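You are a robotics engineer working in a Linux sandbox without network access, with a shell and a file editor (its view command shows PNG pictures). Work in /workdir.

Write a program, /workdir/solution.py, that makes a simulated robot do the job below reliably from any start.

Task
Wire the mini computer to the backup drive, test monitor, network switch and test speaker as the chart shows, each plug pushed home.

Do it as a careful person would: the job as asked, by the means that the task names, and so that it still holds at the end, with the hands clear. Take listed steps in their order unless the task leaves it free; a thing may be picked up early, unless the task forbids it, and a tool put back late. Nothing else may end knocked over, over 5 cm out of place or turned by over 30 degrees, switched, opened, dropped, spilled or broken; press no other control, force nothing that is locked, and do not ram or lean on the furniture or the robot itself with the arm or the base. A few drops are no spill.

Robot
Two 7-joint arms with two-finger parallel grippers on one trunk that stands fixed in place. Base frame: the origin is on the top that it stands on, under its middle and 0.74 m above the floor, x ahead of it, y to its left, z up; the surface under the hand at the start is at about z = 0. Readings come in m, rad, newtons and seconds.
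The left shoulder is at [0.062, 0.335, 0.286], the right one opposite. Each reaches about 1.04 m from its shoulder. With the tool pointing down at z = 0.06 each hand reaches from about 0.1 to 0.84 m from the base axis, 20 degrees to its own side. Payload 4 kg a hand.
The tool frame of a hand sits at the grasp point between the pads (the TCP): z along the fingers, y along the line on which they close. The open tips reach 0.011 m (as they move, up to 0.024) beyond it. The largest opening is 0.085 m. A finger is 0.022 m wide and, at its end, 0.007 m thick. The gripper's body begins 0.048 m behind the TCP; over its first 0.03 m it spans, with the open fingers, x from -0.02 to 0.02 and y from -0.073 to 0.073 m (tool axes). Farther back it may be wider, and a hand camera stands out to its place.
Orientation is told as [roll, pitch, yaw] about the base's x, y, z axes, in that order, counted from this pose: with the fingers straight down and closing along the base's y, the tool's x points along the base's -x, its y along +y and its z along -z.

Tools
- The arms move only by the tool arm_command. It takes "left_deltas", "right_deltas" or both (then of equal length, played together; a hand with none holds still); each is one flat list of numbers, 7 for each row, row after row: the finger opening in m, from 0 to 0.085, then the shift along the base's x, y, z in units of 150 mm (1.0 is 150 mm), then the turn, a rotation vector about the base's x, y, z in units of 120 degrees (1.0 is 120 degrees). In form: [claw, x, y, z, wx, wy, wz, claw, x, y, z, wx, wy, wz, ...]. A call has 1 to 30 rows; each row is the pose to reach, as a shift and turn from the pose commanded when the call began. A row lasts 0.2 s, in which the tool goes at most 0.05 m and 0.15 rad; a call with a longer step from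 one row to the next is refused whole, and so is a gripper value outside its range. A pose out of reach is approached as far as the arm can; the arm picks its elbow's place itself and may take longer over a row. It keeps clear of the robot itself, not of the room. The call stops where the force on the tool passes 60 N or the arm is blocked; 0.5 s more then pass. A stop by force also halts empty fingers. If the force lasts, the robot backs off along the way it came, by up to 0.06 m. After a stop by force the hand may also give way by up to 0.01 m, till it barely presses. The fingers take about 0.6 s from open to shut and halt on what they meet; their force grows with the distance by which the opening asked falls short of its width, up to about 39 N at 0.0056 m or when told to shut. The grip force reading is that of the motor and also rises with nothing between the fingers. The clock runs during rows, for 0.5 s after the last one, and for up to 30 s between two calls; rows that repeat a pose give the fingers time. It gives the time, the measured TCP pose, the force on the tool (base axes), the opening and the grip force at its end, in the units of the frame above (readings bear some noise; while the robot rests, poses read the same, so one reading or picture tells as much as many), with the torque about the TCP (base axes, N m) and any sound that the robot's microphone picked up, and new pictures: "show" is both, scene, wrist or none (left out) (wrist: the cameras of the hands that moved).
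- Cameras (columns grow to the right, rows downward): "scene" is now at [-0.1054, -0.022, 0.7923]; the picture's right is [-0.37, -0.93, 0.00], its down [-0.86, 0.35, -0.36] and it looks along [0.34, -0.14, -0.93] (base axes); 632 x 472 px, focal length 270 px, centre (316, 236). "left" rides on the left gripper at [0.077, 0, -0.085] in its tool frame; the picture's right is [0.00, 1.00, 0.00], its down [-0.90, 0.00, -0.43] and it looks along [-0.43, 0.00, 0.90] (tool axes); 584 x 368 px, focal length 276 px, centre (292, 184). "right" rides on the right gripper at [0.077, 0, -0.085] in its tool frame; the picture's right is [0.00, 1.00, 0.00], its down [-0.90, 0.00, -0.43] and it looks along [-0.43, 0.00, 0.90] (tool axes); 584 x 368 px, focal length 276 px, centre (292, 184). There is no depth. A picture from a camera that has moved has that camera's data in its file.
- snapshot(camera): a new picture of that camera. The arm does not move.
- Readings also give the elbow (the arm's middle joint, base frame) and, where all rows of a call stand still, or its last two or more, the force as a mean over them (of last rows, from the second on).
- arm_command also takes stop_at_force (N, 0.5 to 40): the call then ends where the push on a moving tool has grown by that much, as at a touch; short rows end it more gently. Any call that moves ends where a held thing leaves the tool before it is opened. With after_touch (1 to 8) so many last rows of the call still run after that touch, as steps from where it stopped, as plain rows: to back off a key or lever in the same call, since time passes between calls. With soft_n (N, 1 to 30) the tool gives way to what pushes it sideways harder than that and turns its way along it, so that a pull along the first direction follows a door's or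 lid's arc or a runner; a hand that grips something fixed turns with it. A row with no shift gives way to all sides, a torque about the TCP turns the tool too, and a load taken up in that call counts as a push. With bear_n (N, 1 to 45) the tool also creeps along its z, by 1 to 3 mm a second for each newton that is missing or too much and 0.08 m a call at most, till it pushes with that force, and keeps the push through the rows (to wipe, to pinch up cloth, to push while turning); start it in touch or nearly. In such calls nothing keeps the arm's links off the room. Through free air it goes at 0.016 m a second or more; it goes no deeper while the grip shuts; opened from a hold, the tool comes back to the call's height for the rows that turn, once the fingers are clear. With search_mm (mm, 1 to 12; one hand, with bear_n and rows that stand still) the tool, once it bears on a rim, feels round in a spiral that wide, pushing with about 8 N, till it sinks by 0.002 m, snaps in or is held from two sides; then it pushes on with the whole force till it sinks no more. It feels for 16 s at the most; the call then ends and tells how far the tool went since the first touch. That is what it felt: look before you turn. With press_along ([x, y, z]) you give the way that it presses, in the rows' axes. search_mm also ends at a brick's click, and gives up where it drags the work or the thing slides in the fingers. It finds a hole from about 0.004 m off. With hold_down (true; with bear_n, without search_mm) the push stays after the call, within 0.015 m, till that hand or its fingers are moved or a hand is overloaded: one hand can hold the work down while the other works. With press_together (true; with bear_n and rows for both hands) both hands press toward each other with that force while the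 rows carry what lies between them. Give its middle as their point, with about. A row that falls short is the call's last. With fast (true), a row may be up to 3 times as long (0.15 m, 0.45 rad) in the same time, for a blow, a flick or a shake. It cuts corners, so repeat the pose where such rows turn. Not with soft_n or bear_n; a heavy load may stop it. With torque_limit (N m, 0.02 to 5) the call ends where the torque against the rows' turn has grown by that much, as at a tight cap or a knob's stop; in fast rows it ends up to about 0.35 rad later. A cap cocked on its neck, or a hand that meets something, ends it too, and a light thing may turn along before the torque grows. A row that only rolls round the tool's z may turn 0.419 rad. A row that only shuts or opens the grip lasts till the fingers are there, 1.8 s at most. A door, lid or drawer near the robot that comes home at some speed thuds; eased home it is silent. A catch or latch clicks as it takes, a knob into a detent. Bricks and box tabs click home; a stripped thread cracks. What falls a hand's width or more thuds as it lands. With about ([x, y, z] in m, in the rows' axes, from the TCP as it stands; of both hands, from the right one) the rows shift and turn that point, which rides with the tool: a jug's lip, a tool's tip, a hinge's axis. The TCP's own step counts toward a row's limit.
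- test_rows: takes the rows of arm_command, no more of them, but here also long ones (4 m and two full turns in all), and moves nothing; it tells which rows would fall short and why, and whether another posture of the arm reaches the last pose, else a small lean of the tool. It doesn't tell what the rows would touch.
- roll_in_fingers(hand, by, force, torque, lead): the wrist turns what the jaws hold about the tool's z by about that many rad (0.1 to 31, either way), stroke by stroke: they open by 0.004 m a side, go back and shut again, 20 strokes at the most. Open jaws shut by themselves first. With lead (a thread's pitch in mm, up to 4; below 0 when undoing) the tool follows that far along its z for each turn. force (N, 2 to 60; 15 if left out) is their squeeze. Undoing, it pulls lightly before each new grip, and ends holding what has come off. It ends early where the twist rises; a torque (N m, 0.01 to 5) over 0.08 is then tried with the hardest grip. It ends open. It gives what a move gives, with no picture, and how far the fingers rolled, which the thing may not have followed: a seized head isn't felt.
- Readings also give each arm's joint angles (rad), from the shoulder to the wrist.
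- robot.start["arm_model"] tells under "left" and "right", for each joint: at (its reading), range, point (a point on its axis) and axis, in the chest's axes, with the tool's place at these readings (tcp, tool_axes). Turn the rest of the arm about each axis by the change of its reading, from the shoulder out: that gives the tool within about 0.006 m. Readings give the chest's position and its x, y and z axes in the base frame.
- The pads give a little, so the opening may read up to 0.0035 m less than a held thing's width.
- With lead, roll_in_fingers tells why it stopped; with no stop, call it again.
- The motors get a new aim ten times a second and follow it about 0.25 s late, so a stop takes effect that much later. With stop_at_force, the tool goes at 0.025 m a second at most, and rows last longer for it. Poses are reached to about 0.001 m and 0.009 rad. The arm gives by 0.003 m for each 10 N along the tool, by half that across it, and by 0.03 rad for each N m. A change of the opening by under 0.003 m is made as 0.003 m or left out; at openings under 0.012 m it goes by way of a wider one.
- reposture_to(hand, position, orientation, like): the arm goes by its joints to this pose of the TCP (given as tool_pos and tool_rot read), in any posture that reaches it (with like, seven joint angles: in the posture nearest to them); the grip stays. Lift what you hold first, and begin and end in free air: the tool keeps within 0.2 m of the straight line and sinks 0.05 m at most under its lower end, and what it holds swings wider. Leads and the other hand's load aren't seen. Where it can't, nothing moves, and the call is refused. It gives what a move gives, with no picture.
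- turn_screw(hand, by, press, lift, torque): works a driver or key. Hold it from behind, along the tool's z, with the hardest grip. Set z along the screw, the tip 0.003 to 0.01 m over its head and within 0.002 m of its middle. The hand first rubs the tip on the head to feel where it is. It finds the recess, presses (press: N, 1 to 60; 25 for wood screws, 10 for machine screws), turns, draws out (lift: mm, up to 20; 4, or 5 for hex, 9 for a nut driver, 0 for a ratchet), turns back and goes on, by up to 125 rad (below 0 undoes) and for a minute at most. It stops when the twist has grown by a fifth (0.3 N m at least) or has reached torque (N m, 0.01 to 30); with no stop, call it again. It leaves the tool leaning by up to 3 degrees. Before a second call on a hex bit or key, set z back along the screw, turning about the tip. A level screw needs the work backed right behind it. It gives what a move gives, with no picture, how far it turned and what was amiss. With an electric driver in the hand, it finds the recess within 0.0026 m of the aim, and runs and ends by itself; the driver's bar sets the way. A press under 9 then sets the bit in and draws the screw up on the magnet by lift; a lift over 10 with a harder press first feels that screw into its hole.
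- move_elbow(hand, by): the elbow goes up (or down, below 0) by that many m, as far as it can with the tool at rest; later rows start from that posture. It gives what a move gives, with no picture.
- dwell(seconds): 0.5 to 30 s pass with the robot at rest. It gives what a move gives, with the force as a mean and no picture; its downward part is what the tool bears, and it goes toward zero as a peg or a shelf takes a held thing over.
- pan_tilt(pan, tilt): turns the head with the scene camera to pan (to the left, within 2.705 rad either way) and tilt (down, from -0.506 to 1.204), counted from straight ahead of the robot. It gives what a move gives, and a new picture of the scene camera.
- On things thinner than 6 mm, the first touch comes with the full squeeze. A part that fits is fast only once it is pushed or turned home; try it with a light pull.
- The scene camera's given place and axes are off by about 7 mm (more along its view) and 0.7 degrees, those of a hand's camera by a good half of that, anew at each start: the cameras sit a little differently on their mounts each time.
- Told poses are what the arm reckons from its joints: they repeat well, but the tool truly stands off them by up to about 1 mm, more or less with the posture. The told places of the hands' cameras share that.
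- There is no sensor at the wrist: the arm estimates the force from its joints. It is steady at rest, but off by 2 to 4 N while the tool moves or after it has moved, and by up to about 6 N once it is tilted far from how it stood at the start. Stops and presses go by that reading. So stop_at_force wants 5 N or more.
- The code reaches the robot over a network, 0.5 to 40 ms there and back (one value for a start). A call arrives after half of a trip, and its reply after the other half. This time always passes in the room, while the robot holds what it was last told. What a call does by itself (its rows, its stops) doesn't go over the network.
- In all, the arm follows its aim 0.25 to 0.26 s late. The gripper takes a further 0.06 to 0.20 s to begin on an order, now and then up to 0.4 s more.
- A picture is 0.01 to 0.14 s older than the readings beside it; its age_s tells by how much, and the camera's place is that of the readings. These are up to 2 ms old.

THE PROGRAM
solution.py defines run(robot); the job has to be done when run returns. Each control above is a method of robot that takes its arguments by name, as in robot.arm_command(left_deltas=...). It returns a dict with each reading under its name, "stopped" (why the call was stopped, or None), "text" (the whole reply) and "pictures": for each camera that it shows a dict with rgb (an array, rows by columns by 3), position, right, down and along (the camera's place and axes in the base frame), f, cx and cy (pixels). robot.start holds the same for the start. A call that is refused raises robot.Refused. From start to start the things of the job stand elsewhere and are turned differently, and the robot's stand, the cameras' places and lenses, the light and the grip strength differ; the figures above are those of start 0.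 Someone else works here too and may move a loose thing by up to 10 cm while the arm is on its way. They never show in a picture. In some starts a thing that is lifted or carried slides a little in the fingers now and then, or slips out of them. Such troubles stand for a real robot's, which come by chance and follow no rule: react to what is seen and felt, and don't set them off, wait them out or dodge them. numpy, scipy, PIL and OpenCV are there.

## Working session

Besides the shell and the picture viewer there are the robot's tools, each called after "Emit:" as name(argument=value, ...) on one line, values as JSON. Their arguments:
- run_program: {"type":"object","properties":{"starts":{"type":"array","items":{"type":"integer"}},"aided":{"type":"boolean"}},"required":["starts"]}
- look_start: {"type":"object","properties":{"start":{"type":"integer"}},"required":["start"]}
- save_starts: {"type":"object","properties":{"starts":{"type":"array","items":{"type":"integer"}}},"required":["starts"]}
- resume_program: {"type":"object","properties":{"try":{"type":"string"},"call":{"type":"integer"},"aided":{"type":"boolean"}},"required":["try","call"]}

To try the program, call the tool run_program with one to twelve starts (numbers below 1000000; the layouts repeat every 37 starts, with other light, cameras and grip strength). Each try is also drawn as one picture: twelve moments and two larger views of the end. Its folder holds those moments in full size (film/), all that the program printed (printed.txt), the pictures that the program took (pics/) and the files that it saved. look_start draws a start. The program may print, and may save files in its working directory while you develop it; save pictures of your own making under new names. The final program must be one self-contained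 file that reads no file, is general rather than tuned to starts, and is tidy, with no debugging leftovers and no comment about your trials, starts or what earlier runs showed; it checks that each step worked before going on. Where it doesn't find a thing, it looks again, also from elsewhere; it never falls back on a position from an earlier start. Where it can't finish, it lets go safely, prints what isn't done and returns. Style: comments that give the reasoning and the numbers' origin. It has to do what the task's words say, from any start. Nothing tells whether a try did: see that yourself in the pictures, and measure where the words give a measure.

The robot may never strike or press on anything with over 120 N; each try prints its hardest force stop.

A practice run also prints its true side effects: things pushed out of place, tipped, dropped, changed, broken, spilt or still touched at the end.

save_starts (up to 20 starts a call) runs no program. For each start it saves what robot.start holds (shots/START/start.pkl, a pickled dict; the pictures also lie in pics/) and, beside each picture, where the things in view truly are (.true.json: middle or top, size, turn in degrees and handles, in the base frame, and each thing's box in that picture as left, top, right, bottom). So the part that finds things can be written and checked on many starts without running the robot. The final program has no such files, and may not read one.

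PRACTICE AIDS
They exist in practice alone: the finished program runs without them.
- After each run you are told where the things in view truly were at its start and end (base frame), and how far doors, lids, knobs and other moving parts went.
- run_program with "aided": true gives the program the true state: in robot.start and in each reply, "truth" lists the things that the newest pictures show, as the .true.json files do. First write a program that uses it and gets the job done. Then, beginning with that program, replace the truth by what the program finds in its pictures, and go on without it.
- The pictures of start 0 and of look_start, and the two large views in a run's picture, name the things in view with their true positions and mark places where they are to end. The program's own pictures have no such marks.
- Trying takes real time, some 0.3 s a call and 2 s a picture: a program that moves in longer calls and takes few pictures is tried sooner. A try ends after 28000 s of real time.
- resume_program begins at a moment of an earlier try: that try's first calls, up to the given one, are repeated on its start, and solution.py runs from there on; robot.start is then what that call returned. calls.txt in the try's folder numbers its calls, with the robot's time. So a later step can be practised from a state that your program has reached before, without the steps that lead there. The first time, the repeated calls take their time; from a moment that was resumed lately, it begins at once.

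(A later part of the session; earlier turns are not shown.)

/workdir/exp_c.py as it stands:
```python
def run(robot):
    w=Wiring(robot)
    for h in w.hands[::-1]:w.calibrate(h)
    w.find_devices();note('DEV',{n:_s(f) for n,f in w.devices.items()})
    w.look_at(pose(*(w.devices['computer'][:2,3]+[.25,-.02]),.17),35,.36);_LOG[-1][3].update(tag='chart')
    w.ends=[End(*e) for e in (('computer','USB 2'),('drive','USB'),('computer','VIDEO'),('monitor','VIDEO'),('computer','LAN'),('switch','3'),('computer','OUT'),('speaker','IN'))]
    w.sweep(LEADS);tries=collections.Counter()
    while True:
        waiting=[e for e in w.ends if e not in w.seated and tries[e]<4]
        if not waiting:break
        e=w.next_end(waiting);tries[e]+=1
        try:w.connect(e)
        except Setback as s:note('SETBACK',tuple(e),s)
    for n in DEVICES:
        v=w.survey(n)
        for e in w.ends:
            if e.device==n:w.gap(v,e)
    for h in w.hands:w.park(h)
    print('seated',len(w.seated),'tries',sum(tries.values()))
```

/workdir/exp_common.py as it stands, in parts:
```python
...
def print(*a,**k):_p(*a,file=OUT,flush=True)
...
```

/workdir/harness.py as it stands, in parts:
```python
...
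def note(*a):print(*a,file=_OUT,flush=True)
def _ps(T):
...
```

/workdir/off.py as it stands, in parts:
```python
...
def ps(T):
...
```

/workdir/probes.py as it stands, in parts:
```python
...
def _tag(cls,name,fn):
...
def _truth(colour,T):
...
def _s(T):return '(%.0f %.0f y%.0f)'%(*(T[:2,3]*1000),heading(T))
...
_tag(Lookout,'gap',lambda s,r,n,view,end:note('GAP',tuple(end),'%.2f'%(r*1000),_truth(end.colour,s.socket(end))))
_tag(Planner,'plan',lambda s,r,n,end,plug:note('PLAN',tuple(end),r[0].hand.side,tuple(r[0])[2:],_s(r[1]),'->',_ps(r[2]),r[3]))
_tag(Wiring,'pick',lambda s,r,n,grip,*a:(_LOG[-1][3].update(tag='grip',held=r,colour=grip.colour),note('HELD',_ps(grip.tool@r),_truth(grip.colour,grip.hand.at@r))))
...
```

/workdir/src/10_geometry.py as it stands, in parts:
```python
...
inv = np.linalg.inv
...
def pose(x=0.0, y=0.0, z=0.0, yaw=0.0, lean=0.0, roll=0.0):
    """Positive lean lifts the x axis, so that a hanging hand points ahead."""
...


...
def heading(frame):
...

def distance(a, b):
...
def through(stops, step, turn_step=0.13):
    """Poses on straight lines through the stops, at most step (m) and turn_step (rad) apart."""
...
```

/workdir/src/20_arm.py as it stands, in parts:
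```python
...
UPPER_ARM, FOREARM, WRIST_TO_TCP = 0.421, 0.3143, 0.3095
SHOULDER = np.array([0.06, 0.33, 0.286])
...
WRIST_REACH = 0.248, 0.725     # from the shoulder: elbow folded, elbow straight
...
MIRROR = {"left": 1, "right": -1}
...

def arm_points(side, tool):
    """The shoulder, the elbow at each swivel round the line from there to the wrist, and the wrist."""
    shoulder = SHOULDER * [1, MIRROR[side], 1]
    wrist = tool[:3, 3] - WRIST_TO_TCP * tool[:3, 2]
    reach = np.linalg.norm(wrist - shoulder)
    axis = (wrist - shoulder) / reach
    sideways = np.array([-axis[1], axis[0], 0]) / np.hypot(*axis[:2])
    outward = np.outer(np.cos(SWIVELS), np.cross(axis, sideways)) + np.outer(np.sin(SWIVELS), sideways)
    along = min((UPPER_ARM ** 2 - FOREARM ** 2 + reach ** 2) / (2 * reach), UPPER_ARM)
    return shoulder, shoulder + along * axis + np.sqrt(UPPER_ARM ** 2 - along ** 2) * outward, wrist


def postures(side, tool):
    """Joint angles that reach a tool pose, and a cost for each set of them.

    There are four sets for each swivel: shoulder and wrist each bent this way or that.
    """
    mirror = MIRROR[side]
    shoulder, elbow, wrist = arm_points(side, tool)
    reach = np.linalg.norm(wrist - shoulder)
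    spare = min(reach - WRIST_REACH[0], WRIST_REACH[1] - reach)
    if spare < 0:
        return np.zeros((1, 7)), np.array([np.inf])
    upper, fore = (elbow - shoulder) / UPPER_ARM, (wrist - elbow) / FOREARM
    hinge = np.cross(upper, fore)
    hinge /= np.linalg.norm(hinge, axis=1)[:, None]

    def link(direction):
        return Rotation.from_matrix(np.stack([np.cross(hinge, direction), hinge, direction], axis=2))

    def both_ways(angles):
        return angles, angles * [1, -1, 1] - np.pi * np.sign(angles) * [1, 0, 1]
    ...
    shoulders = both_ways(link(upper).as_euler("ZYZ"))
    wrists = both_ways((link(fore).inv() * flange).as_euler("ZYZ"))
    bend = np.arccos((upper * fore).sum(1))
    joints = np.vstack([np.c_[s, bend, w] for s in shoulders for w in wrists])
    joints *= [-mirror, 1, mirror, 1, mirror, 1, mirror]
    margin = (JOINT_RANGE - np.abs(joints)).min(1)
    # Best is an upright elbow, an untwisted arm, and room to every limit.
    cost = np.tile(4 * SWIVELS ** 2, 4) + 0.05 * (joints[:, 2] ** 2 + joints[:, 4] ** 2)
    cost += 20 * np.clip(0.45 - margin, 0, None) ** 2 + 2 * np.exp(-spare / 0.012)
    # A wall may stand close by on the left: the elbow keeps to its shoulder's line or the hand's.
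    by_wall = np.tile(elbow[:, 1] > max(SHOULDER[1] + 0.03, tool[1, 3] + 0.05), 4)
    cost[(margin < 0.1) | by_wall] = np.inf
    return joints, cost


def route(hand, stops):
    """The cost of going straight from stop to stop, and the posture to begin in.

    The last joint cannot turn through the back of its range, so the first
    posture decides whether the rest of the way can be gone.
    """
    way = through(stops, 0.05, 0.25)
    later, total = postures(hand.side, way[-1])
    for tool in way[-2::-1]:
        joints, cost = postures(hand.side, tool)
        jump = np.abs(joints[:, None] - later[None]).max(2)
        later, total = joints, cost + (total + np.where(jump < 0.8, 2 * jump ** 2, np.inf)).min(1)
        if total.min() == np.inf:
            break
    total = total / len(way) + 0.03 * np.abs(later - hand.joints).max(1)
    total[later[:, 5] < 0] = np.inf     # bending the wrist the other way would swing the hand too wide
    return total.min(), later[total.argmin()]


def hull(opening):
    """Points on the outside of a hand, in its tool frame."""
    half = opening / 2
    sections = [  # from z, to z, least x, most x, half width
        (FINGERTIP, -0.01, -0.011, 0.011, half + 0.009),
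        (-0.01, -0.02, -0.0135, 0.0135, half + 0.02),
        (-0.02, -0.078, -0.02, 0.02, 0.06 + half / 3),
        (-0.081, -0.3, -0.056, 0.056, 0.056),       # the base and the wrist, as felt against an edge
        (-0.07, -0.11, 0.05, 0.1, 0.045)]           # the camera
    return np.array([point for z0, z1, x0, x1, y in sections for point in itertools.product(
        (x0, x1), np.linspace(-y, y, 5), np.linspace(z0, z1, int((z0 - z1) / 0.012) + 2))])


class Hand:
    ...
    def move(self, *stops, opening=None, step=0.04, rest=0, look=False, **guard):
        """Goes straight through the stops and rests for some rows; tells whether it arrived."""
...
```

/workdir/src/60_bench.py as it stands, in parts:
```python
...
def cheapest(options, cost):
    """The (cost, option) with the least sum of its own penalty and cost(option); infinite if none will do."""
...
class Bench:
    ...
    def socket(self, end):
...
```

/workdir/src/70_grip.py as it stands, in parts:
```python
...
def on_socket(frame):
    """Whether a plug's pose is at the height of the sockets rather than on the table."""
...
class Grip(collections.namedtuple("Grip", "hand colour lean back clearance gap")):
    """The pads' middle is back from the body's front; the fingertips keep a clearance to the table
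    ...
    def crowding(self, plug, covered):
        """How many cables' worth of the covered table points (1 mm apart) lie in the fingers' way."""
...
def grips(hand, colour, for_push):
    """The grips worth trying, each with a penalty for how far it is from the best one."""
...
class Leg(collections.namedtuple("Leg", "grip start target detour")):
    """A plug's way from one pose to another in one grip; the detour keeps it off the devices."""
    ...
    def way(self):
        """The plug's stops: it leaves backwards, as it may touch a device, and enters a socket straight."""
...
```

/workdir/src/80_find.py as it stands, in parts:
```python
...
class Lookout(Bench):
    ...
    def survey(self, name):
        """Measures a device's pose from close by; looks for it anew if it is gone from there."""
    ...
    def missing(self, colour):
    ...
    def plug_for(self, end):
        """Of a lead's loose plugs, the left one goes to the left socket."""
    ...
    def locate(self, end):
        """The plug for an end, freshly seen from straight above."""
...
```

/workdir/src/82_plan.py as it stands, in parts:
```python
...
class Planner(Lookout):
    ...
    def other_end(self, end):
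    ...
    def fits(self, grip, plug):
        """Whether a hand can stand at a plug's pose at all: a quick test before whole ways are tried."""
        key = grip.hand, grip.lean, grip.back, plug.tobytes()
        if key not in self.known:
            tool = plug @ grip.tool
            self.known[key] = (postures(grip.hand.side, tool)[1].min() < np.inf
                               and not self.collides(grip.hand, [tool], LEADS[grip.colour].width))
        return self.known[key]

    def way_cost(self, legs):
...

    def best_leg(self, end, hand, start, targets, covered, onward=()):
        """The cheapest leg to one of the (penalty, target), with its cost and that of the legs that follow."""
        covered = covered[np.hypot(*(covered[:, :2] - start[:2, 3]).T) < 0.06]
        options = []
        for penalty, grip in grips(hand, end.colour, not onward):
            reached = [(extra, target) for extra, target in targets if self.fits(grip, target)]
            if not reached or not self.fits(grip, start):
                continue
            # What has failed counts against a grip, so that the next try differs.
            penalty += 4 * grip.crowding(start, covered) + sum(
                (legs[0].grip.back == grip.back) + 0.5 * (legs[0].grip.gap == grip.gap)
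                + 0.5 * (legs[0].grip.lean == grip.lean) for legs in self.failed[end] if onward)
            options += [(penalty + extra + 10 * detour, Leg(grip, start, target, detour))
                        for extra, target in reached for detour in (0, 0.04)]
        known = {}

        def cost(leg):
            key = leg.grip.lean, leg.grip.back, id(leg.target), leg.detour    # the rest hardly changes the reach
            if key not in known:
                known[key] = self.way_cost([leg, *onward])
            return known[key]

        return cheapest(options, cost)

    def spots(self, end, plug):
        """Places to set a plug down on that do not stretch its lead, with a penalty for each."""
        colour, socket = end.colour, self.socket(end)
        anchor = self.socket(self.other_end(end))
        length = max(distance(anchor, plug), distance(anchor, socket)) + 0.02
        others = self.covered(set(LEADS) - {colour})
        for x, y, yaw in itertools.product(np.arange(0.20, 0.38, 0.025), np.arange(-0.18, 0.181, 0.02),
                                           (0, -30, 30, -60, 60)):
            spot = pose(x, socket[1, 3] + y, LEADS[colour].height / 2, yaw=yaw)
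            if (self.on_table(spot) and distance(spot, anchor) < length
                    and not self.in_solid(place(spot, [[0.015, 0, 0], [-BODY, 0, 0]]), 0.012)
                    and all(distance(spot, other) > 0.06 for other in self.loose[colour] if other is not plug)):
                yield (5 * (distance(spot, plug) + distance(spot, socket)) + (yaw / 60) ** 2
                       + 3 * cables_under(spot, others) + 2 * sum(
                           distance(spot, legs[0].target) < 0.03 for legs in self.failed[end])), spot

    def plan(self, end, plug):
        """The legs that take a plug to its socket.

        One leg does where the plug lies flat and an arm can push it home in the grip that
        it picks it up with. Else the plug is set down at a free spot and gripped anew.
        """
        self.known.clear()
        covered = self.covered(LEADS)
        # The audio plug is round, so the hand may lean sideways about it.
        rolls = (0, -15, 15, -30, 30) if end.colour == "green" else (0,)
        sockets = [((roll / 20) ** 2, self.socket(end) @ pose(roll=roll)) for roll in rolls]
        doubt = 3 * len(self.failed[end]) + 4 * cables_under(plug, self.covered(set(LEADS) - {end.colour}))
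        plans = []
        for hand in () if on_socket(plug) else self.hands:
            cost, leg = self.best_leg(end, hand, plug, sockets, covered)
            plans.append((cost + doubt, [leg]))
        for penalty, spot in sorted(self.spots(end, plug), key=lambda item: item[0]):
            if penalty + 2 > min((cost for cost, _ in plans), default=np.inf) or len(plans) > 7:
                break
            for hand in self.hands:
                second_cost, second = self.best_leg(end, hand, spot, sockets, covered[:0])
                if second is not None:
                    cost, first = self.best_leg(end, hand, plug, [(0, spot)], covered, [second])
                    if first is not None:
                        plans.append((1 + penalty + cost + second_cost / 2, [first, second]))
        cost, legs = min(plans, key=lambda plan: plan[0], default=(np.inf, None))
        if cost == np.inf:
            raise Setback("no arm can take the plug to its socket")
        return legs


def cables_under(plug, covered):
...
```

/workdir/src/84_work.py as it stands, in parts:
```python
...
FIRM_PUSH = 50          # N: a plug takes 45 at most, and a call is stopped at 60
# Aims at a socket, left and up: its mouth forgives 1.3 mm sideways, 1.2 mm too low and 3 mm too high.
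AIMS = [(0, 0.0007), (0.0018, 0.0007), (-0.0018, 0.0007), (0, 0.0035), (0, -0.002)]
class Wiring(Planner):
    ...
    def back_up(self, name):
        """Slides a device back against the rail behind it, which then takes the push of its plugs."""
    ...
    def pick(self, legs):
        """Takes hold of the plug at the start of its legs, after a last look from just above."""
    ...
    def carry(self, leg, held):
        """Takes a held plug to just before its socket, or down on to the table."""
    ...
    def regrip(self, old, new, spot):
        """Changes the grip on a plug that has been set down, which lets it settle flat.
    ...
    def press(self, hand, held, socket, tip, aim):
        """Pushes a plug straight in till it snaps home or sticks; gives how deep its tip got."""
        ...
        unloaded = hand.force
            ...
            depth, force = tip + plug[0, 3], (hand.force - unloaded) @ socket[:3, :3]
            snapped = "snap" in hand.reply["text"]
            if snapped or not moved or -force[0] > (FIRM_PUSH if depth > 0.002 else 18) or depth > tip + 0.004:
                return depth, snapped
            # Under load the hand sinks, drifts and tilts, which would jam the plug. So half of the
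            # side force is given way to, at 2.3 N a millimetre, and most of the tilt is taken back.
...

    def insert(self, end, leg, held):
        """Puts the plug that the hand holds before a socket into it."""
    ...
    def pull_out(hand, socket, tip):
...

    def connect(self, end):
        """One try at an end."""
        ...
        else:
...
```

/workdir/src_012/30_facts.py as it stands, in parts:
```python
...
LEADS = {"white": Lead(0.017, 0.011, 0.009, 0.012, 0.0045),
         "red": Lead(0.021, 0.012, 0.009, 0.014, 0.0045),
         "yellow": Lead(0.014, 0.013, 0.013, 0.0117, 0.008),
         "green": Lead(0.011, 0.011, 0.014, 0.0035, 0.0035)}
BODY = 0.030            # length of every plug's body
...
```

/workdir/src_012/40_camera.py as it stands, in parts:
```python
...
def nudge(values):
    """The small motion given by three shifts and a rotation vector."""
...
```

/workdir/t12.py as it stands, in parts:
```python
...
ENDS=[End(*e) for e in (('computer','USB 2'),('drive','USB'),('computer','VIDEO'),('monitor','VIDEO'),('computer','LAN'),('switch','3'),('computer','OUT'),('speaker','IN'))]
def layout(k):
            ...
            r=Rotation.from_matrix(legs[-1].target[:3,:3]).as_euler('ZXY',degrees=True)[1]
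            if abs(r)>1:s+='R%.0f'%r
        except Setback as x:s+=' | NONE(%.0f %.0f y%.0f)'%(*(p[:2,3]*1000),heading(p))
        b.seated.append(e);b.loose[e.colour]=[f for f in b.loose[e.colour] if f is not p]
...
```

```bash
cd /workdir && python3 - <<'E'
s=open('src/20_arm.py').read()
s=s.replace('''def arm_points(side, tool):''','''def spare_reach(side, tools):
    """How far the wrist is inside the shell that it can reach, for a tool pose or an array of them."""
    reach = np.linalg.norm(tools[..., :3, 3] - WRIST_TO_TCP * tools[..., :3, 2] - SHOULDER * [1, MIRROR[side], 1], axis=-1)
    return np.minimum(reach - WRIST_REACH[0], WRIST_REACH[1] - reach)


def arm_points(side, tool):''')
s=s.replace('''    mirror = MIRROR[side]
    shoulder, elbow, wrist = arm_points(side, tool)
    reach = np.linalg.norm(wrist - shoulder)
    spare = min(reach - WRIST_REACH[0], WRIST_REACH[1] - reach)
    if spare < 0:
        return np.zeros((1, 7)), np.array([np.inf])
''','''    mirror = MIRROR[side]
    shoulder, elbow, wrist = arm_points(side, tool)
''')
s=s.replace('''+ 2 * np.exp(-spare / 0.012)''','''+ 2 * np.exp(-spare_reach(side, tool) / 0.012)''')
s=s.replace('''    way = through(stops, 0.05, 0.25)
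''','''    way = through(stops, 0.05, 0.25)
    if spare_reach(hand.side, np.array(way)).min() < 0:
        return np.inf, hand.joints
''')
open('src/20_arm.py','w').write(s)
s=open('src/82_plan.py').read()
s=s.replace('''(postures(grip.hand.side, tool)[1].min() < np.inf
''','''(spare_reach(grip.hand.side, tool) > 0
''')
s=s.replace('''        length = max(distance(anchor, plug), distance(anchor, socket)) + 0.02
''','''        # A lead is about 0.1 m longer than its sockets are apart; half of that may be used.
        length = distance(anchor, socket) + 0.05 if self.other_end(end) in self.seated else np.inf
''')
s=s.replace('''distance(spot, anchor) < length''','''distance(spot @ pose(-BODY), anchor @ pose(-BODY)) < length''')
s=s.replace("(0, -15, 15, -30, 30) if end","(0, -15, 15, -30, 30, 40) if end")
open('src/82_plan.py','w').write(s)
E
timeout 400 python3 t12.py 0 3 5 6 10 13 15 16 18 19
```

```text
 0 | l5/20 | r5/20 | l5/20 | l-10/20 | l5/20 | l5/20 | l5/20 | r0/15>20/20R30  14s
 3 | r5/20 | r15/20 | l5/20 | l0/20 | l5/20 | l5/20 | l5/20 | r0/24>20/20R30  40s
 5 | r5/20 | r15/20 | l5/25 | r20/20 | l5/20 | l5/20 | l5/20 | r0/15>20/20R30  30s
 6 | l5/20 | r15/20 | l5/20 | r0/6>15/15 | l5/20 | l5/20 | l5/20 | r0/15>10/20R40  27s
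10 | l5/20 | r10/20 | l5/20 | r20/20 | l5/20 | l5/20 | l5/20 | NONE(296 -379 y-2)  28s
13 | l5/20 | r10/20 | l5/20 | l-10/20 | l5/20 | l5/20 | l5/20 | r-10/24>10/15R40  28s
15 | l5/20 | r5/20 | l5/20 | r-10/6>5/20 | l5/20 | l10/20 | l5/20 | NONE(252 -475 y-9)  17s
16 | r5/20 | r15/20 | r5/20 | l-10/20 | l5/20 | l5/20 | l5/20 | r-10/15>10/20R40  26s
18 | l5/20 | r15/20 | l5/20 | l-10/20 | l5/20 | l5/20 | l5/20 | r-10/15>10/20R40  33s
19 | l5/20 | l5/20 | l5/20 | l-10/20 | l5/20 | l5/20 | r5/20 | l10/15>20/20  3s
```

```bash
cd /workdir && cat > t13.py <<'E'
from t12 import *
import cProfile,pstats
for k in (10,15):
    b=layout(k);e=ENDS[7];b.seated=ENDS[:6];p=b.plug_for(e);b.seated=ENDS[:7];print(k,ps(p),ps(b.socket(e)))
    b.loose={c:[] for c in LEADS};b.loose['green']=[p]
    for h in b.hands:
        print(h.side,'pick',[(l,bk) for l in range(-40,41,10) for bk in (.015,.024,.006) if b.fits(Grip(h,'green',l,bk,.001,.007),p)])
        print(h.side,'push',[(l,bk,r) for l in range(-10,31,5) for bk in (.02,.025,.015) for r in (0,-15,15,-30,30,40) if b.fits(Grip(h,'green',l,bk,.001,.007),b.socket(e)@pose(roll=r))])
cProfile.run('''
try:b.plan(e,p)
except Setback:pass''','/tmp/p')
pstats.Stats('/tmp/p').sort_stats('cumtime').print_stats(14)
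E
timeout 300 python3 t13.py 2>&1 | cut -c1-900
```

```text
10 (296.0 -379.3 6.0 | y-2.0 l-0.0 r0.0) (398.0 -355.0 36.0 | y-0.3 l-0.0 r0.0)
left pick [(10, 0.024), (20, 0.006)]
left push [(20, 0.02, 0), (20, 0.02, -15), (20, 0.02, -30), (20, 0.025, 0), (20, 0.025, -15), (20, 0.025, -30), (20, 0.015, 0), (25, 0.02, 0), (25, 0.02, -15), (25, 0.02, -30), (25, 0.025, 0), (25, 0.025, -15), (25, 0.025, -30), (25, 0.015, 0), (25, 0.015, -15), (25, 0.015, -30), (30, 0.02, 0), (30, 0.02, -15), (30, 0.02, -30), (30, 0.025, 0), (30, 0.025, -15), (30, 0.025, -30), (30, 0.015, 0), (30, 0.015, -15), (30, 0.015, -30)]
right pick [(-20, 0.015), (-20, 0.024), (-10, 0.015), (-10, 0.024), (-10, 0.006)]
right push [(10, 0.02, 40), (10, 0.025, 40), (10, 0.015, 40), (15, 0.02, 40), (15, 0.025, 40), (15, 0.015, 40), (20, 0.02, 30), (20, 0.02, 40), (20, 0.025, 30), (20, 0.025, 40), (20, 0.015, 40), (25, 0.02, 30), (25, 0.02, 40), (25, 0.025, 40), (25, 0.015, 30), (25, 0.015, 40), (30, 0.02, 40), (30, 0.025, 40), (30, 0.015, 40)]
15 (251.9 -475.3 6.0 | y-9.0 l-0.0 r0.0) (348.0 -461.1 36.0 | y0.9 l-0.0 r0.0)
left pick []
left push [(20, 0.02, -30), (20, 0.025, -30), (25, 0.02, -30), (25, 0.025, -30), (25, 0.015, -30)]
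right pick [(-10, 0.015), (-10, 0.024), (-10, 0.006)]
right push [(10, 0.02, 40), (10, 0.025, 40), (10, 0.015, 40), (15, 0.02, 40), (15, 0.025, 40), (15, 0.015, 40), (20, 0.02, 15), (20, 0.02, 30), (20, 0.02, 40), (20, 0.025, 15), (20, 0.025, 30), (20, 0.025, 40), (20, 0.015, 40), (25, 0.02, 15), (25, 0.02, 30), (25, 0.02, 40), (25, 0.025, 15), (25, 0.025, 30), (25, 0.025, 40), (25, 0.015, 15), (25, 0.015, 30), (25, 0.015, 40), (30, 0.02, 30), (30, 0.02, 40), (30, 0.025, 30), (30, 0.025, 40), (30, 0.015, 30), (30, 0.015, 40)]
Tue Dec 29 20:53:41 2026    /tmp/p

         6385147 function calls in 9.414 seconds

   Ordered by: cumulative time
   List reduced from 179 to 14 due to restriction <14>

   ncalls  tottime  percall  cumtime  percall filename:lineno(function)
        1    0.000    0.000    9.423    9.423 {built-in method builtins.exec}
        1    0.000    0.000    9.423    9.423 <string>:1(<module>)
        1    0.003    0.003    9.423    9.423 /workdir/src/82_plan.py:83(plan)
      646    0.072    0.000    9.211    0.014 /workdir/src/82_plan.py:42(best_leg)
      646    0.002    0.000    7.265    0.011 /workdir/src/60_bench.py:24(cheapest)
      548    0.002    0.000    7.261    0.013 /workdir/src/82_plan.py:58(cost)
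      304    0.006    0.000    7.259    0.024 /workdir/src/82_plan.py:34(way_cost)
      304    0.003    0.000    6.904    0.023 /workdir/src/60_bench.py:71(cost)
      304    0.714    0.002    6.010    0.020 /workdir/src/20_arm.py:64(route)
     4013    0.471    0.000    2.676    0.001 /workdir/src/20_arm.py:31(postures)
   141433    2.537    0.000    2.537    0.000 {method 'reduce' of 'numpy.ufunc' objects}
     4013    0.004    0.000    2.320    0.001 {method 'max' of 'numpy.ndarray' objects}
     2263    0.019    0.000    2.166    0.001 /workdir/src/60_bench.py:65(collides)
```

```bash
cd /workdir && python3 - <<'E'
s=open('src/20_arm.py').read()
s=s.replace('''    cost[(margin < 0.1) | by_wall] = np.inf
    return joints, cost
''','''    allowed = (margin > 0.1) & ~by_wall
    return joints[allowed], cost[allowed]
''')
a=s.index("    later, total = postures(hand.side, way[-1])");b=s.index("def hull(")
s=s[:a]+'''    later, total = postures(hand.side, way[-1])
    for tool in way[-2::-1]:
        joints, cost = postures(hand.side, tool)
        jump = np.abs(joints[:, None] - later[None]).max(2)
        cost += (total + np.where(jump < 0.8, 2 * jump ** 2, np.inf)).min(1, initial=np.inf)
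        later, total = joints[cost < np.inf], cost[cost < np.inf]
    total = total / len(way) + 0.03 * np.abs(later - hand.joints).max(1)
    # Bending the wrist the other way would swing the hand too wide.
    return min(((cost, joints) for cost, joints in zip(total, later) if joints[5] > 0),
               key=lambda option: option[0], default=(np.inf, hand.joints))


'''+s[b:]
open('src/20_arm.py','w').write(s)

s=open('src/82_plan.py').read()
a=s.index("    def best_leg(");b=s.index("    def spots(")
s=s[:a]+'''    def best_leg(self, end, hand, start, targets, covered, onward=()):
        """The cheapest leg to one of the (penalty, target), with its cost and that of the legs that follow."""
        covered = covered[np.hypot(*(covered[:, :2] - start[:2, 3]).T) < 0.06]
        for_push = on_socket(targets[0][1])
        options = []
        for penalty, grip in grips(hand, end.colour, for_push):
            reached = [(extra, target) for extra, target in targets if self.fits(grip, target)]
            if not reached or not self.fits(grip, start):
                continue
            # What has failed counts against a grip, so that the next try differs.
            penalty += 4 * grip.crowding(start, covered) + sum(
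                (legs[0].grip.back == grip.back) + 0.5 * (legs[0].grip.gap == grip.gap)
                + 0.5 * (legs[0].grip.lean == grip.lean) for legs in self.failed[end] if not for_push)
            options += [(penalty + extra + 10 * detour, Leg(grip, start, target, detour))
                        for extra, target in reached for detour in (0, 0.04)]
        costs = {}

        def cost(leg):
            key = leg.grip.lean, leg.grip.back, id(leg.target), leg.detour    # the rest hardly changes the reach
            if key not in costs:
                costs[key] = self.way_cost([leg, *onward])
            return costs[key]

        return cheapest(options, cost)

'''+s[b:]
a=s.index("        for penalty, spot in sorted(self.spots");b=s.index("        cost, legs = min(plans")
s=s[:a]+'''        for penalty, spot in sorted(self.spots(end, plug), key=lambda item: item[0]):
            if penalty + 2 > min((cost for cost, _ in plans), default=np.inf) or len(plans) > 15:
                break
            for hand, other in itertools.permutations(self.hands):
                second_cost, second = self.best_leg(end, hand, spot, sockets, covered[:0])
                if second is None:
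                    continue
                cost, first = self.best_leg(end, hand, plug, [(0, spot)], covered, [second])
                if first is not None:
                    plans.append((1 + penalty + cost + second_cost / 2, [first, second]))
                elif abs(heading(inv(plug) @ spot)) < 25:    # let go, a plug springs back from a greater turn
                    cost, first = self.best_leg(end, other, plug, [(0, spot)], covered)
                    if first is not None:
                        plans.append((3 + penalty + cost + second_cost, [first]))
'''+s[b:]
s=s.replace('''Else the plug is set down at a free spot and gripped anew.
''','''Else the plug is set down at a free spot and gripped anew,
        or just left there for the other hand.
''')
open('src/82_plan.py','w').write(s)
s=open('t12.py').read()
s=s.replace("            if abs(r)>1:s+='R%.0f'%r","            if abs(r)>1:s+='R%.0f'%r\n            if len(legs)>1 or not on_socket(legs[0].target):s+='@'+ps(inv(pose(*p[:3,3]))@legs[0].target).replace(' l-0.0 r0.0','').replace('.0','')")
open('t12.py','w').write(s)
E
timeout 500 python3 t12.py
```

```text
 0 | l5/20 | r5/20 | l5/20 | l-10/20 | l5/20 | l5/20 | l5/20 | r0/15>20/20R30@(-14.9 54.5 -0.5 | y60)  7s
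 1 | l5/20 | r15/20 | l5/20 | l-5/20 | l5/20 | l5/20 | l5/20 | l20/20R-15  2s
 2 | r5/20 | r15/20 | l5/20 | r15/20 | l5/20 | l5/20 | l5/20 | l10/15>20/20R-15@(39 14.4 -0.5 | y-0)  3s
 3 | r5/20 | r15/20 | l5/20 | l0/20 | l5/20 | l5/20 | l5/20 | r0/24@(5.3 0.8 -0.5 | y-0)  8s
 4 | l5/20 | l5/20 | l40/24>5/20@(-7.5 -66 0 | y-0) | r15/20 | l5/20 | l15/20 | l5/20 | r0/15>20/20R15@(15.1 -51.9 -0.5 | y30)  7s
 5 | r5/20 | r15/20 | l5/25 | r20/20 | l5/20 | l5/20 | l5/20 | r0/15@(18.1 35.2 -0.5 | y-0)  6s
 6 | l5/20 | r15/20 | l5/20 | r0/6>15/15@(45.7 9.8 0 | y-0) | l5/20 | l5/20 | l5/20 | r0/15@(12.1 48.6 -0.5 | y-0)  5s
 7 | l5/20 | r15/20 | l5/20 | r20/20 | l5/20 | l5/20 | l5/20 | l20/15  2s
 8 | l5/20 | r10/20 | l5/20 | r15/20 | l5/20 | l5/20 | l5/20 | l10/15>20/20@(24 13.4 -0.5 | y-0)  3s
 9 | l5/20 | l5/20 | l5/20 | r10/20 | l5/20 | r0/20 | l5/20 | r10/15>20/15@(-1 -23.9 -0.5 | y30)  4s
10 | l5/20 | r10/20 | l5/20 | r20/20 | l5/20 | l5/20 | l5/20 | r-10/15@(29 44.3 -0.5 | y-0)  11s
11 | l5/20 | l5/20 | l5/20 | r5/20 | l5/20 | r-20/15>-5/20@(79.1 -9.7 -0.5 | y-0) | l5/20 | r0/15>20/20R15@(-3 10 -0.5 | y30)  5s
12 | l5/20 | l5/20 | l5/20 | r15/20 | l5/20 | l10/20 | l5/20 | r0/15>20/20R15@(10.1 -16.1 -0.5 | y30)  6s
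13 | l5/20 | r10/20 | l5/20 | l-10/20 | l5/20 | l5/20 | l5/20 | r0/6@(10.2 7.5 -0.5 | y-0)  8s
14 | l5/20 | l5/20 | r5/20 | r15/20 | l5/20 | l5/20 | r5/20 | l10/24>20/20@(9.1 1.8 -0.5 | y-0)  4s
15 | l5/20 | r5/20 | l5/20 | r-10/6>5/20@(73.4 -17.3 0 | y-0) | l5/20 | l10/20 | l5/20 | r-10/15@(48.1 174.1 -0.5 | y-30)  16s
16 | r5/20 | r15/20 | r5/20 | l-10/20 | l5/20 | l5/20 | l5/20 | r-10/15@(28 34.1 -0.5 | y-0)  9s
17 | l5/20 | r5/20 | l5/20 | r15/20 | l5/20 | l15/20 | l5/20 | r10/15>20/20R15@(2 23 -0.5 | y30)  4s
18 | l5/20 | r15/20 | l5/20 | l-10/20 | l5/20 | l5/20 | l5/20 | r-10/15@(27 22.8 -0.5 | y-0)  10s
19 | l5/20 | l5/20 | l5/20 | l-10/20 | l5/20 | l5/20 | r5/20 | l10/15>20/20@(25 -12.7 -0.5 | y-0)  2s
```

```bash
cd /workdir && grep -h "PRESS" runs/012_start1/out.txt runs/012_start11/out.txt | cut -c1-200; grep -h GAP runs/012_*/out.txt | cut -c1-110 | head -48
```

```text
PRESS [0.  0.7] SNAP peak 29 [0.3 0.  0.1] [-24.  -0.   1.] -9.0:2 -8.3:3 -7.9:7 -6.8:8 -6.7:11 -6.4:13 -6.4:16 -6.3:18 -4.4:19 -4.4:22 -4.4:25 -4.3:29 0.3:24
PRESS [0.  0.7] SNAP peak 13 [-0.5  0.4  0.3] [-12.  -0.   1.] -9.2:-1 -7.9:2 -7.3:3 -6.9:6 -5.3:9 -5.0:9 -4.1:10 -3.9:13 -0.5:12
PRESS [0.  0.7] SNAP peak 21 [0.5 0.  0.2] [-19.  -0.   2.] -8.8:0 -7.9:2 -7.4:4 -6.7:6 -6.2:8 -6.2:11 -5.9:14 -4.4:15 -4.2:16 -4.2:19 -1.6:21 0.5:19
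PRESS [0.  0.7] SNAP peak 13 [-0.2  0.2  0.1] [-11.  -0.  -3.] -9.3:0 -7.9:3 -6.4:5 -6.0:7 -4.8:11 -4.3:11 -4.3:13 -2.5:13 -0.2:11
PRESS [0.  0.7] SNAP peak 11 [-0.1  0.3  0.1] [-10.  -1.   1.] -12.7:1 -10.8:1 -9.6:4 -8.2:1 -8.0:3 -5.4:5 -5.0:9 -4.9:11 -3.8:11 -2.1:11 -0.1:10
PRESS [0.  0.7] SNAP peak 12 [-1.1  0.2 -0. ] [-10.   1.   2.] -12.6:1 -11.5:1 -10.6:4 -10.1:5 -8.1:5 -6.7:6 -6.4:8 -5.6:10 -5.6:11 -4.8:12 -2.9:11 -1.1:10
PRESS [0.  0.7] SNAP peak 9 [-3.2 -0.2  0. ] [-9.  1.  1.] -14.2:1 -13.3:3 -11.3:2 -9.8:3 -8.7:5 -8.1:8 -7.2:9 -4.9:9 -3.2:9
PRESS [0.  0.7] SNAP peak 19 [0.4 0.1 0.5] [-19.  -1.  -2.] -13.7:2 -11.9:-0 -11.0:1 -10.3:3 -10.1:4 -9.4:5 -8.8:8 -6.2:6 -5.8:8 -5.4:9 -5.1:12 -5.0:14 -4.6:15 -4.0:17 -3.7:17 -3.6:19 -2.0:19 0.4:19
PRESS [0.  0.7] SNAP peak 23 [-1.2 -0.5  0.4] [-20.   0.   1.] -9.0:-1 -8.4:2 -8.0:4 -7.0:5 -6.8:8 -6.6:10 -5.5:12 -5.5:14 -5.4:17 -4.1:18 -3.7:20 -3.8:23 -1.2:20
PRESS [0.  0.7] SNAP peak 12 [-0.5 -0.   0.2] [-12.   0.   0.] -8.6:-1 -7.6:2 -6.7:3 -5.9:6 -5.0:7 -4.1:10 -3.4:11 -2.4:12 -0.5:12
PRESS [0.  0.7] SNAP peak 24 [ 0.9 -0.6 -0.1] [-21.  -0.  -1.] -8.7:1 -7.9:3 -7.2:6 -6.7:7 -6.2:9 -5.9:12 -5.7:13 -5.7:16 -4.5:17 -4.4:19 -3.7:19 -3.6:22 -3.6:24 0.9:21
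PRESS [0.  0.7] SNAP peak 17 [ 0.4  0.1 -0.1] [-15.  -1.   2.] -9.1:0 -7.5:0 -7.2:2 -6.2:4 -6.3:6 -5.9:9 -5.9:10 -4.7:11 -4.0:12 -3.9:14 -3.9:17 0.4:15
PRESS [0.  0.7] SNAP peak 20 [0.1 0.1 0.1] [-20.  -1.  -2.] -12.7:1 -11.0:2 -10.2:5 -10.1:6 -8.6:7 -8.5:9 -6.0:7 -5.9:10 -5.7:11 -4.6:12 -4.1:14 -4.1:17 -4.0:19 -2.4:19 0.1:20
PRESS [0.  0.7] SNAP peak 14 [-0.5 -0.4  0.2] [-14.   2.   1.] -12.8:-1 -10.9:-1 -9.9:3 -9.3:3 -7.3:5 -6.1:5 -5.2:7 -4.4:8 -4.3:12 -3.3:14 -1.0:12 -0.5:14
PRESS [0.  0.7] SNAP peak 13 [-0.6 -0.2  0.2] [-11.  -1.  -1.] -13.6:1 -12.6:2 -10.3:2 -9.6:4 -8.3:5 -6.1:4 -5.6:6 -5.1:7 -4.6:8 -3.7:11 -3.3:13 -0.6:11
PRESS [0.  0.7] SNAP peak 9 [ 0.7 -0.1 -0.2] [-9. -1. -0.] -13.4:-1 -11.9:-0 -10.0:0 -8.4:2 -6.0:2 -4.9:3 -4.2:6 -3.5:9 -1.1:8 0.7:9
GAP ('computer', 'USB 2') 0.50 true (-0.6 0.2 -0.0 | y-1.0 l-0.0 r0.0)
GAP ('computer', 'VIDEO') 0.25 true (-0.5 -0.6 -1.0 | y0.0 l-0.0 r0.0)
GAP ('computer', 'LAN') -0.50 true (-0.5 0.4 -0.0 | y0.0 l-0.0 r0.0)
GAP ('computer', 'OUT') -0.25 true (-0.0 -0.6 -0.0 | y0.0 l-0.0 r0.0)
GAP ('drive', 'USB') -0.25 true (-0.6 0.6 0.0 | y0.5 l-0.0 r0.0)
GAP ('monitor', 'VIDEO') -0.75 true (-0.4 0.7 0.0 | y0.0 l-0.0 r0.0)
GAP ('switch', '3') -1.50 true (-0.7 0.1 0.0 | y0.0 l-0.0 r0.0)
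GAP ('speaker', 'IN') -2.00 true (-0.3 0.6 0.0 | y-0.9 l-0.0 r0.0)
GAP ('computer', 'USB 2') 0.25 true (0.1 -0.1 -0.0 | y-1.3 l-0.0 r0.0)
GAP ('computer', 'VIDEO') -0.25 true (-0.1 0.0 -0.0 | y-0.3 l-0.0 r0.0)
GAP ('computer', 'LAN') -0.50 true (-0.7 -0.1 -0.0 | y-1.3 l-0.0 r0.0)
GAP ('computer', 'OUT') 0.75 true (-0.9 0.0 -0.0 | y-0.3 l-0.0 r0.0)
GAP ('drive', 'USB') 0.00 true (-0.2 -0.3 0.0 | y-0.2 l-0.0 r0.0)
GAP ('monitor', 'VIDEO') -1.75 true (-0.8 0.6 0.0 | y-0.4 l-0.0 r0.0)
GAP ('switch', '3') -0.75 true (-0.7 -0.1 0.0 | y-0.0 l-0.0 r0.0)
GAP ('speaker', 'IN') -2.00 true (-0.1 -0.3 0.0 | y0.2 l-0.0 r0.0)
GAP ('computer', 'USB 2') 0.25 true (0.1 -0.4 0.0 | y-2.2 l-0.0 r0.0)
GAP ('computer', 'VIDEO') -0.25 true (-0.1 -0.8 0.0 | y0.8 l-0.0 r0.0)
GAP ('computer', 'LAN') -0.25 true (-0.5 -1.0 0.0 | y-0.2 l-0.0 r0.0)
GAP ('computer', 'OUT') -0.25 true (-0.7 -1.0 0.0 | y-0.2 l-0.0 r0.0)
GAP ('drive', 'USB') 0.00 true (-0.2 -1.1 0.0 | y1.0 l-0.0 r0.0)
GAP ('monitor', 'VIDEO') -1.00 true (-0.1 -0.4 0.0 | y-0.1 l-0.0 r0.0)
GAP ('switch', '3') -2.00 true (-0.3 -1.2 0.0 | y-1.1 l-0.0 r0.0)
GAP ('speaker', 'IN') inf true (-82.7 20.0 -30.0 | y2.3 l-0.0 r0.0)
GAP ('computer', 'USB 2') 0.50 true (-1.9 0.0 0.0 | y1.2 l-0.0 r0.0)
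GAP ('computer', 'VIDEO') 0.50 true (-1.7 -0.2 0.0 | y0.2 l-0.0 r0.0)
GAP ('computer', 'LAN') -0.25 true (-1.4 -0.0 0.0 | y1.2 l-0.0 r0.0)
GAP ('computer', 'OUT') 0.50 true (-2.1 -0.0 0.0 | y1.2 l-0.0 r0.0)
GAP ('drive', 'USB') 0.25 true (-1.9 0.3 0.0 | y-1.9 l-0.0 r0.0)
GAP ('monitor', 'VIDEO') -1.50 true (-1.7 0.7 0.0 | y0.8 l-0.0 r0.0)
GAP ('switch', '3') -1.25 true (-1.3 -0.4 0.0 | y0.2 l-0.0 r0.0)
GAP ('speaker', 'IN') inf true (-35.7 -28.3 -30.0 | y-11.7 l-0.0 r0.0)
GAP ('computer', 'USB 2') 0.75 true (0.0 -1.3 0.0 | y2.0 l-0.0 r0.0)
GAP ('computer', 'VIDEO') 0.25 true (0.0 -1.7 0.0 | y-0.0 l-0.0 r0.0)
GAP ('computer', 'LAN') 0.00 true (-0.0 -1.5 0.0 | y1.0 l-0.0 r0.0)
GAP ('computer', 'OUT') 5.75 true (-5.5 -1.2 -1.0 | y-4.0 l-0.0 r0.0)
GAP ('drive', 'USB') inf true (-12.4 -8.7 -30.0 | y-5.7 l-0.0 r0.0)
GAP ('monitor', 'VIDEO') -1.00 true (0.1 -0.5 -0.0 | y1.1 l-0.0 r0.0)
GAP ('switch', '3') -0.75 true (-0.8 -1.0 0.0 | y-0.6 l-0.0 r0.0)
GAP ('speaker', 'IN') -1.50 true (0.3 -1.2 0.0 | y-0.8 l-0.0 r0.0)
GAP ('computer', 'USB 2') inf true (-0.4 119.2 0.0 | y-4.3 l-0.0 r0.0)
GAP ('computer', 'VIDEO') -0.50 true (-0.2 -1.0 0.0 | y-0.3 l-0.0 r0.0)
GAP ('computer', 'LAN') -0.75 true (-0.8 -0.9 0.0 | y0.7 l-0.0 r0.0)
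GAP ('computer', 'OUT') -0.75 true (0.0 -1.0 0.0 | y-0.3 l-0.0 r0.0)
GAP ('drive', 'USB') 0.75 true (-0.6 -0.3 0.0 | y-3.0 l-0.0 r0.0)
GAP ('monitor', 'VIDEO') -1.50 true (-0.5 -1.2 0.0 | y-0.1 l-0.0 r0.0)
GAP ('switch', '3') -2.00 true (-0.7 -0.1 0.0 | y-1.2 l-0.0 r0.0)
GAP ('speaker', 'IN') inf true (-53.5 43.4 -30.0 | y14.2 l-0.0 r0.0)
```

```bash
cd /workdir && python3 - <<'E'
s=open('src/82_plan.py').read()
s=s.replace('''                elif abs(heading(inv(plug) @ spot)) < 25:    # let go, a plug springs back from a greater turn
                    cost,''','''                    continue
                # Once let go, a plug springs back from a turn, and some way from a shift too.
                sprung = pose(y=-0.03 * MIRROR[hand.side]) @ spot
                if abs(heading(inv(plug) @ spot)) < 25 and self.best_leg(end, hand, sprung, sockets, covered[:0])[1]:
                    cost,''')
open('src/82_plan.py','w').write(s)

s=open('src/84_work.py').read()
s=s.replace('''            snapped = "snap" in hand.reply["text"]
            if snapped or not moved or -force[0] > (FIRM_PUSH if depth > 0.002 else 18) or depth > tip + 0.004:
                return depth, snapped
''','''            if "snap" in hand.reply["text"]:    # the catch takes up to 4 mm before the plug bottoms
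                hand.move(socket @ pose(0.003) @ nudge(goal) @ inv(held))
                return tip, True
            if not moved or -force[0] > (FIRM_PUSH if depth > 0.002 else 18) or depth > tip + 0.004:
                return depth, False
''')
a=s.index("    def connect(")
s=s[:a]+'''    def follow(self, end, legs):
        """Takes a plug along its legs. After a setback it is laid back on the table, not dropped."""
        hand, plug = legs[0].grip.hand, legs[0].start
        held = self.pick(legs)
        if on_socket(plug):
            self.pull_out(hand, plug, LEADS[end.colour].tip)
        for before, leg in zip([None, *legs], legs):
            if before:
                held = self.regrip(before.grip, leg.grip, leg.start)
            try:
                self.carry(leg, held)
                if on_socket(leg.target):
                    self.insert(end, leg, held)
            except Setback:
                if hand.opening > 0.005:
                    self.carry(leg._replace(target=leg.target if on_socket(leg.start) else leg.start), held)
                raise

    def connect(self, end):
        """One try at an end: it is seated only if its plug snapped in, or is seen to be home."""
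        name, colour = end.device, end.colour
        gap = self.gap(self.survey(name), end)
        if gap < HOME:
            self.seat(end)
            return
        if gap < np.inf:    # left half way in by an earlier try
            plug = self.socket(end) @ pose(-gap)
        else:
            if name not in self.backed or distance(self.backed[name], self.devices[name]) > 0.002:
                self.back_up(name)
            plug = self.locate(end)
        legs = self.plan(end, plug)
        hand = legs[0].grip.hand
        try:
            self.follow(end, legs)
        except Setback:
            self.failed[end].append(legs)
            raise
        finally:
            if hand.told_opening == 0:
                hand.move(hand.at, opening=max(LEADS[colour].width, hand.opening) + 0.008, rest=3)
        self.loose[colour] = [frame for frame in self.loose[colour] if frame is not plug]
        if on_socket(legs[-1].target):
            self.seat(end)
        else:
            self.loose[colour].append(legs[-1].target)

    def seat(self, end):
        self.seated.append(end)
        # If both of the lead's plugs were noted as loose, the one that lay nearer is the one that went in.
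        self.loose[end.colour].sort(key=lambda frame: -distance(frame, self.socket(end)))
        del self.loose[end.colour][self.missing(end.colour):]
'''
s=s.replace('''# Aims at a socket,''','''HOME = 0.002            # a plug that is home is seen to stand out by 1 mm at most, one before its catch by 4 mm
# Aims at a socket,''')
open('src/84_work.py','w').write(s)

s=open('probes.py').read()
a=s.index("_tag(Planner,'plan'")
s=s[:a]+'''_tag(Planner,'plan',lambda s,r,n,end,plug:note('PLAN',tuple(end),r[0].grip.hand.side,*[(tuple(l.grip)[2:],_s(l.start),_ps(l.target),l.detour) for l in r],'cpu %.0f'%_time.process_time()))
_tag(Wiring,'grasp',lambda s,r,n,grip,*a:(_LOG[-1][3].update(tag='grip',held=r,colour=grip.colour),note('HELD',_ps(grip.tool@r),_truth(grip.colour,grip.hand.at@r))))
def _carry(s,r,n,leg,held):
    for e in _LOG[n:]:
        if e[3]['pictures']:e[3].update(tag='carried',held=held,colour=leg.grip.colour)
    if on_socket(leg.target):note('CARRIED',_truth(leg.grip.colour,leg.grip.hand.at@held))
_tag(Wiring,'carry',_carry)
_tag(Wiring,'press',_press)
_fh=fit_held
def fit_held(*a):
    r=_fh(*a);note('FITHELD %.1f mm %.1f deg %.3f'%(r[0]*1000,r[1],r[2]));return r
'''
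open('probes.py','w').write(s)
s=open('exp_c.py').read().replace('tries[e]<4','tries[e]<5')
open('exp_c.py','w').write(s)
E
cat > mk.sh <<'E'
python3 build.py src/[1-8]*.py exp_c.py probes.py harness.py && python3 -c "import solution"
E
sh mk.sh
```

```text
(no output)
```

Emit:
run_program(starts=[17], aided=true)

```text
start 17: the program ran to its end; ended at 1590 s after 713 calls; force stops 0; side effects: none; picture: runs/013_start17/film.png
truly, at the start (base frame, m): white usb lead middle [0.208, 0.041, 0.003]; white plug middle [0.267, -0.031, 0.006], turned -101.0 degrees; white plug middle [0.289, 0.086, 0.006], turned -101.0 degrees; red video lead middle [0.134, 0.003, 0.003]; red plug middle [0.236, -0.158, 0.006], turned -92.0 degrees; red plug middle [0.249, 0.155, 0.006], turned -92.0 degrees; yellow network lead middle [0.257, -0.268, 0.003]; yellow plug middle [0.338, -0.206, 0.007], turned -96.0 degrees; yellow plug middle [0.324, -0.345, 0.007], turned -96.0 degrees; green audio lead middle [0.232, -0.296, 0.003]; green plug middle [0.326, -0.159, 0.006], turned -88.0 degrees; green plug middle [0.34, -0.494, 0.006], turned -88.0 degrees; backup drive middle [0.441, 0.074, 0.055], turned -93.0 degrees; test speaker middle [0.447, -0.457, 0.075], turned -96.0 degrees; network switch middle [0.447, -0.308, 0.031], turned -82.0 degrees; mini computer middle [0.458, -0.101, 0.032], turned -90.0 degrees
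truly, at the end (base frame, m): white usb lead middle [0.317, 0.017, 0.032]; white plug middle [0.388, -0.04, 0.036], turned -89.0 degrees; white plug middle [0.388, 0.073, 0.036], turned -92.0 degrees; red video lead middle [0.281, 0.077, 0.015]; red plug middle [0.388, -0.08, 0.036], turned -90.0 degrees; red plug middle [0.388, 0.234, 0.036], turned -90.0 degrees; yellow network lead middle [0.281, -0.233, 0.013]; yellow plug middle [0.39, -0.189, 0.036], turned -92.0 degrees; yellow plug middle [0.306, -0.323, 0.007], turned -109.0 degrees; green audio lead middle [0.288, -0.26, 0.018]; green plug middle [0.391, -0.12, 0.036], turned -90.0 degrees; green plug middle [0.391, -0.46, 0.036], turned -90.0 degrees; test monitor middle [0.459, 0.234, 0.101], turned -90.0 degrees; backup drive middle [0.459, 0.073, 0.055], turned -90.0 degrees; security module middle [0.232, -0.809, 0.019], turned -90.0 degrees; network card middle [0.267, -0.747, 0.04], turned -90.0 degrees
seated 7 tries 15
```

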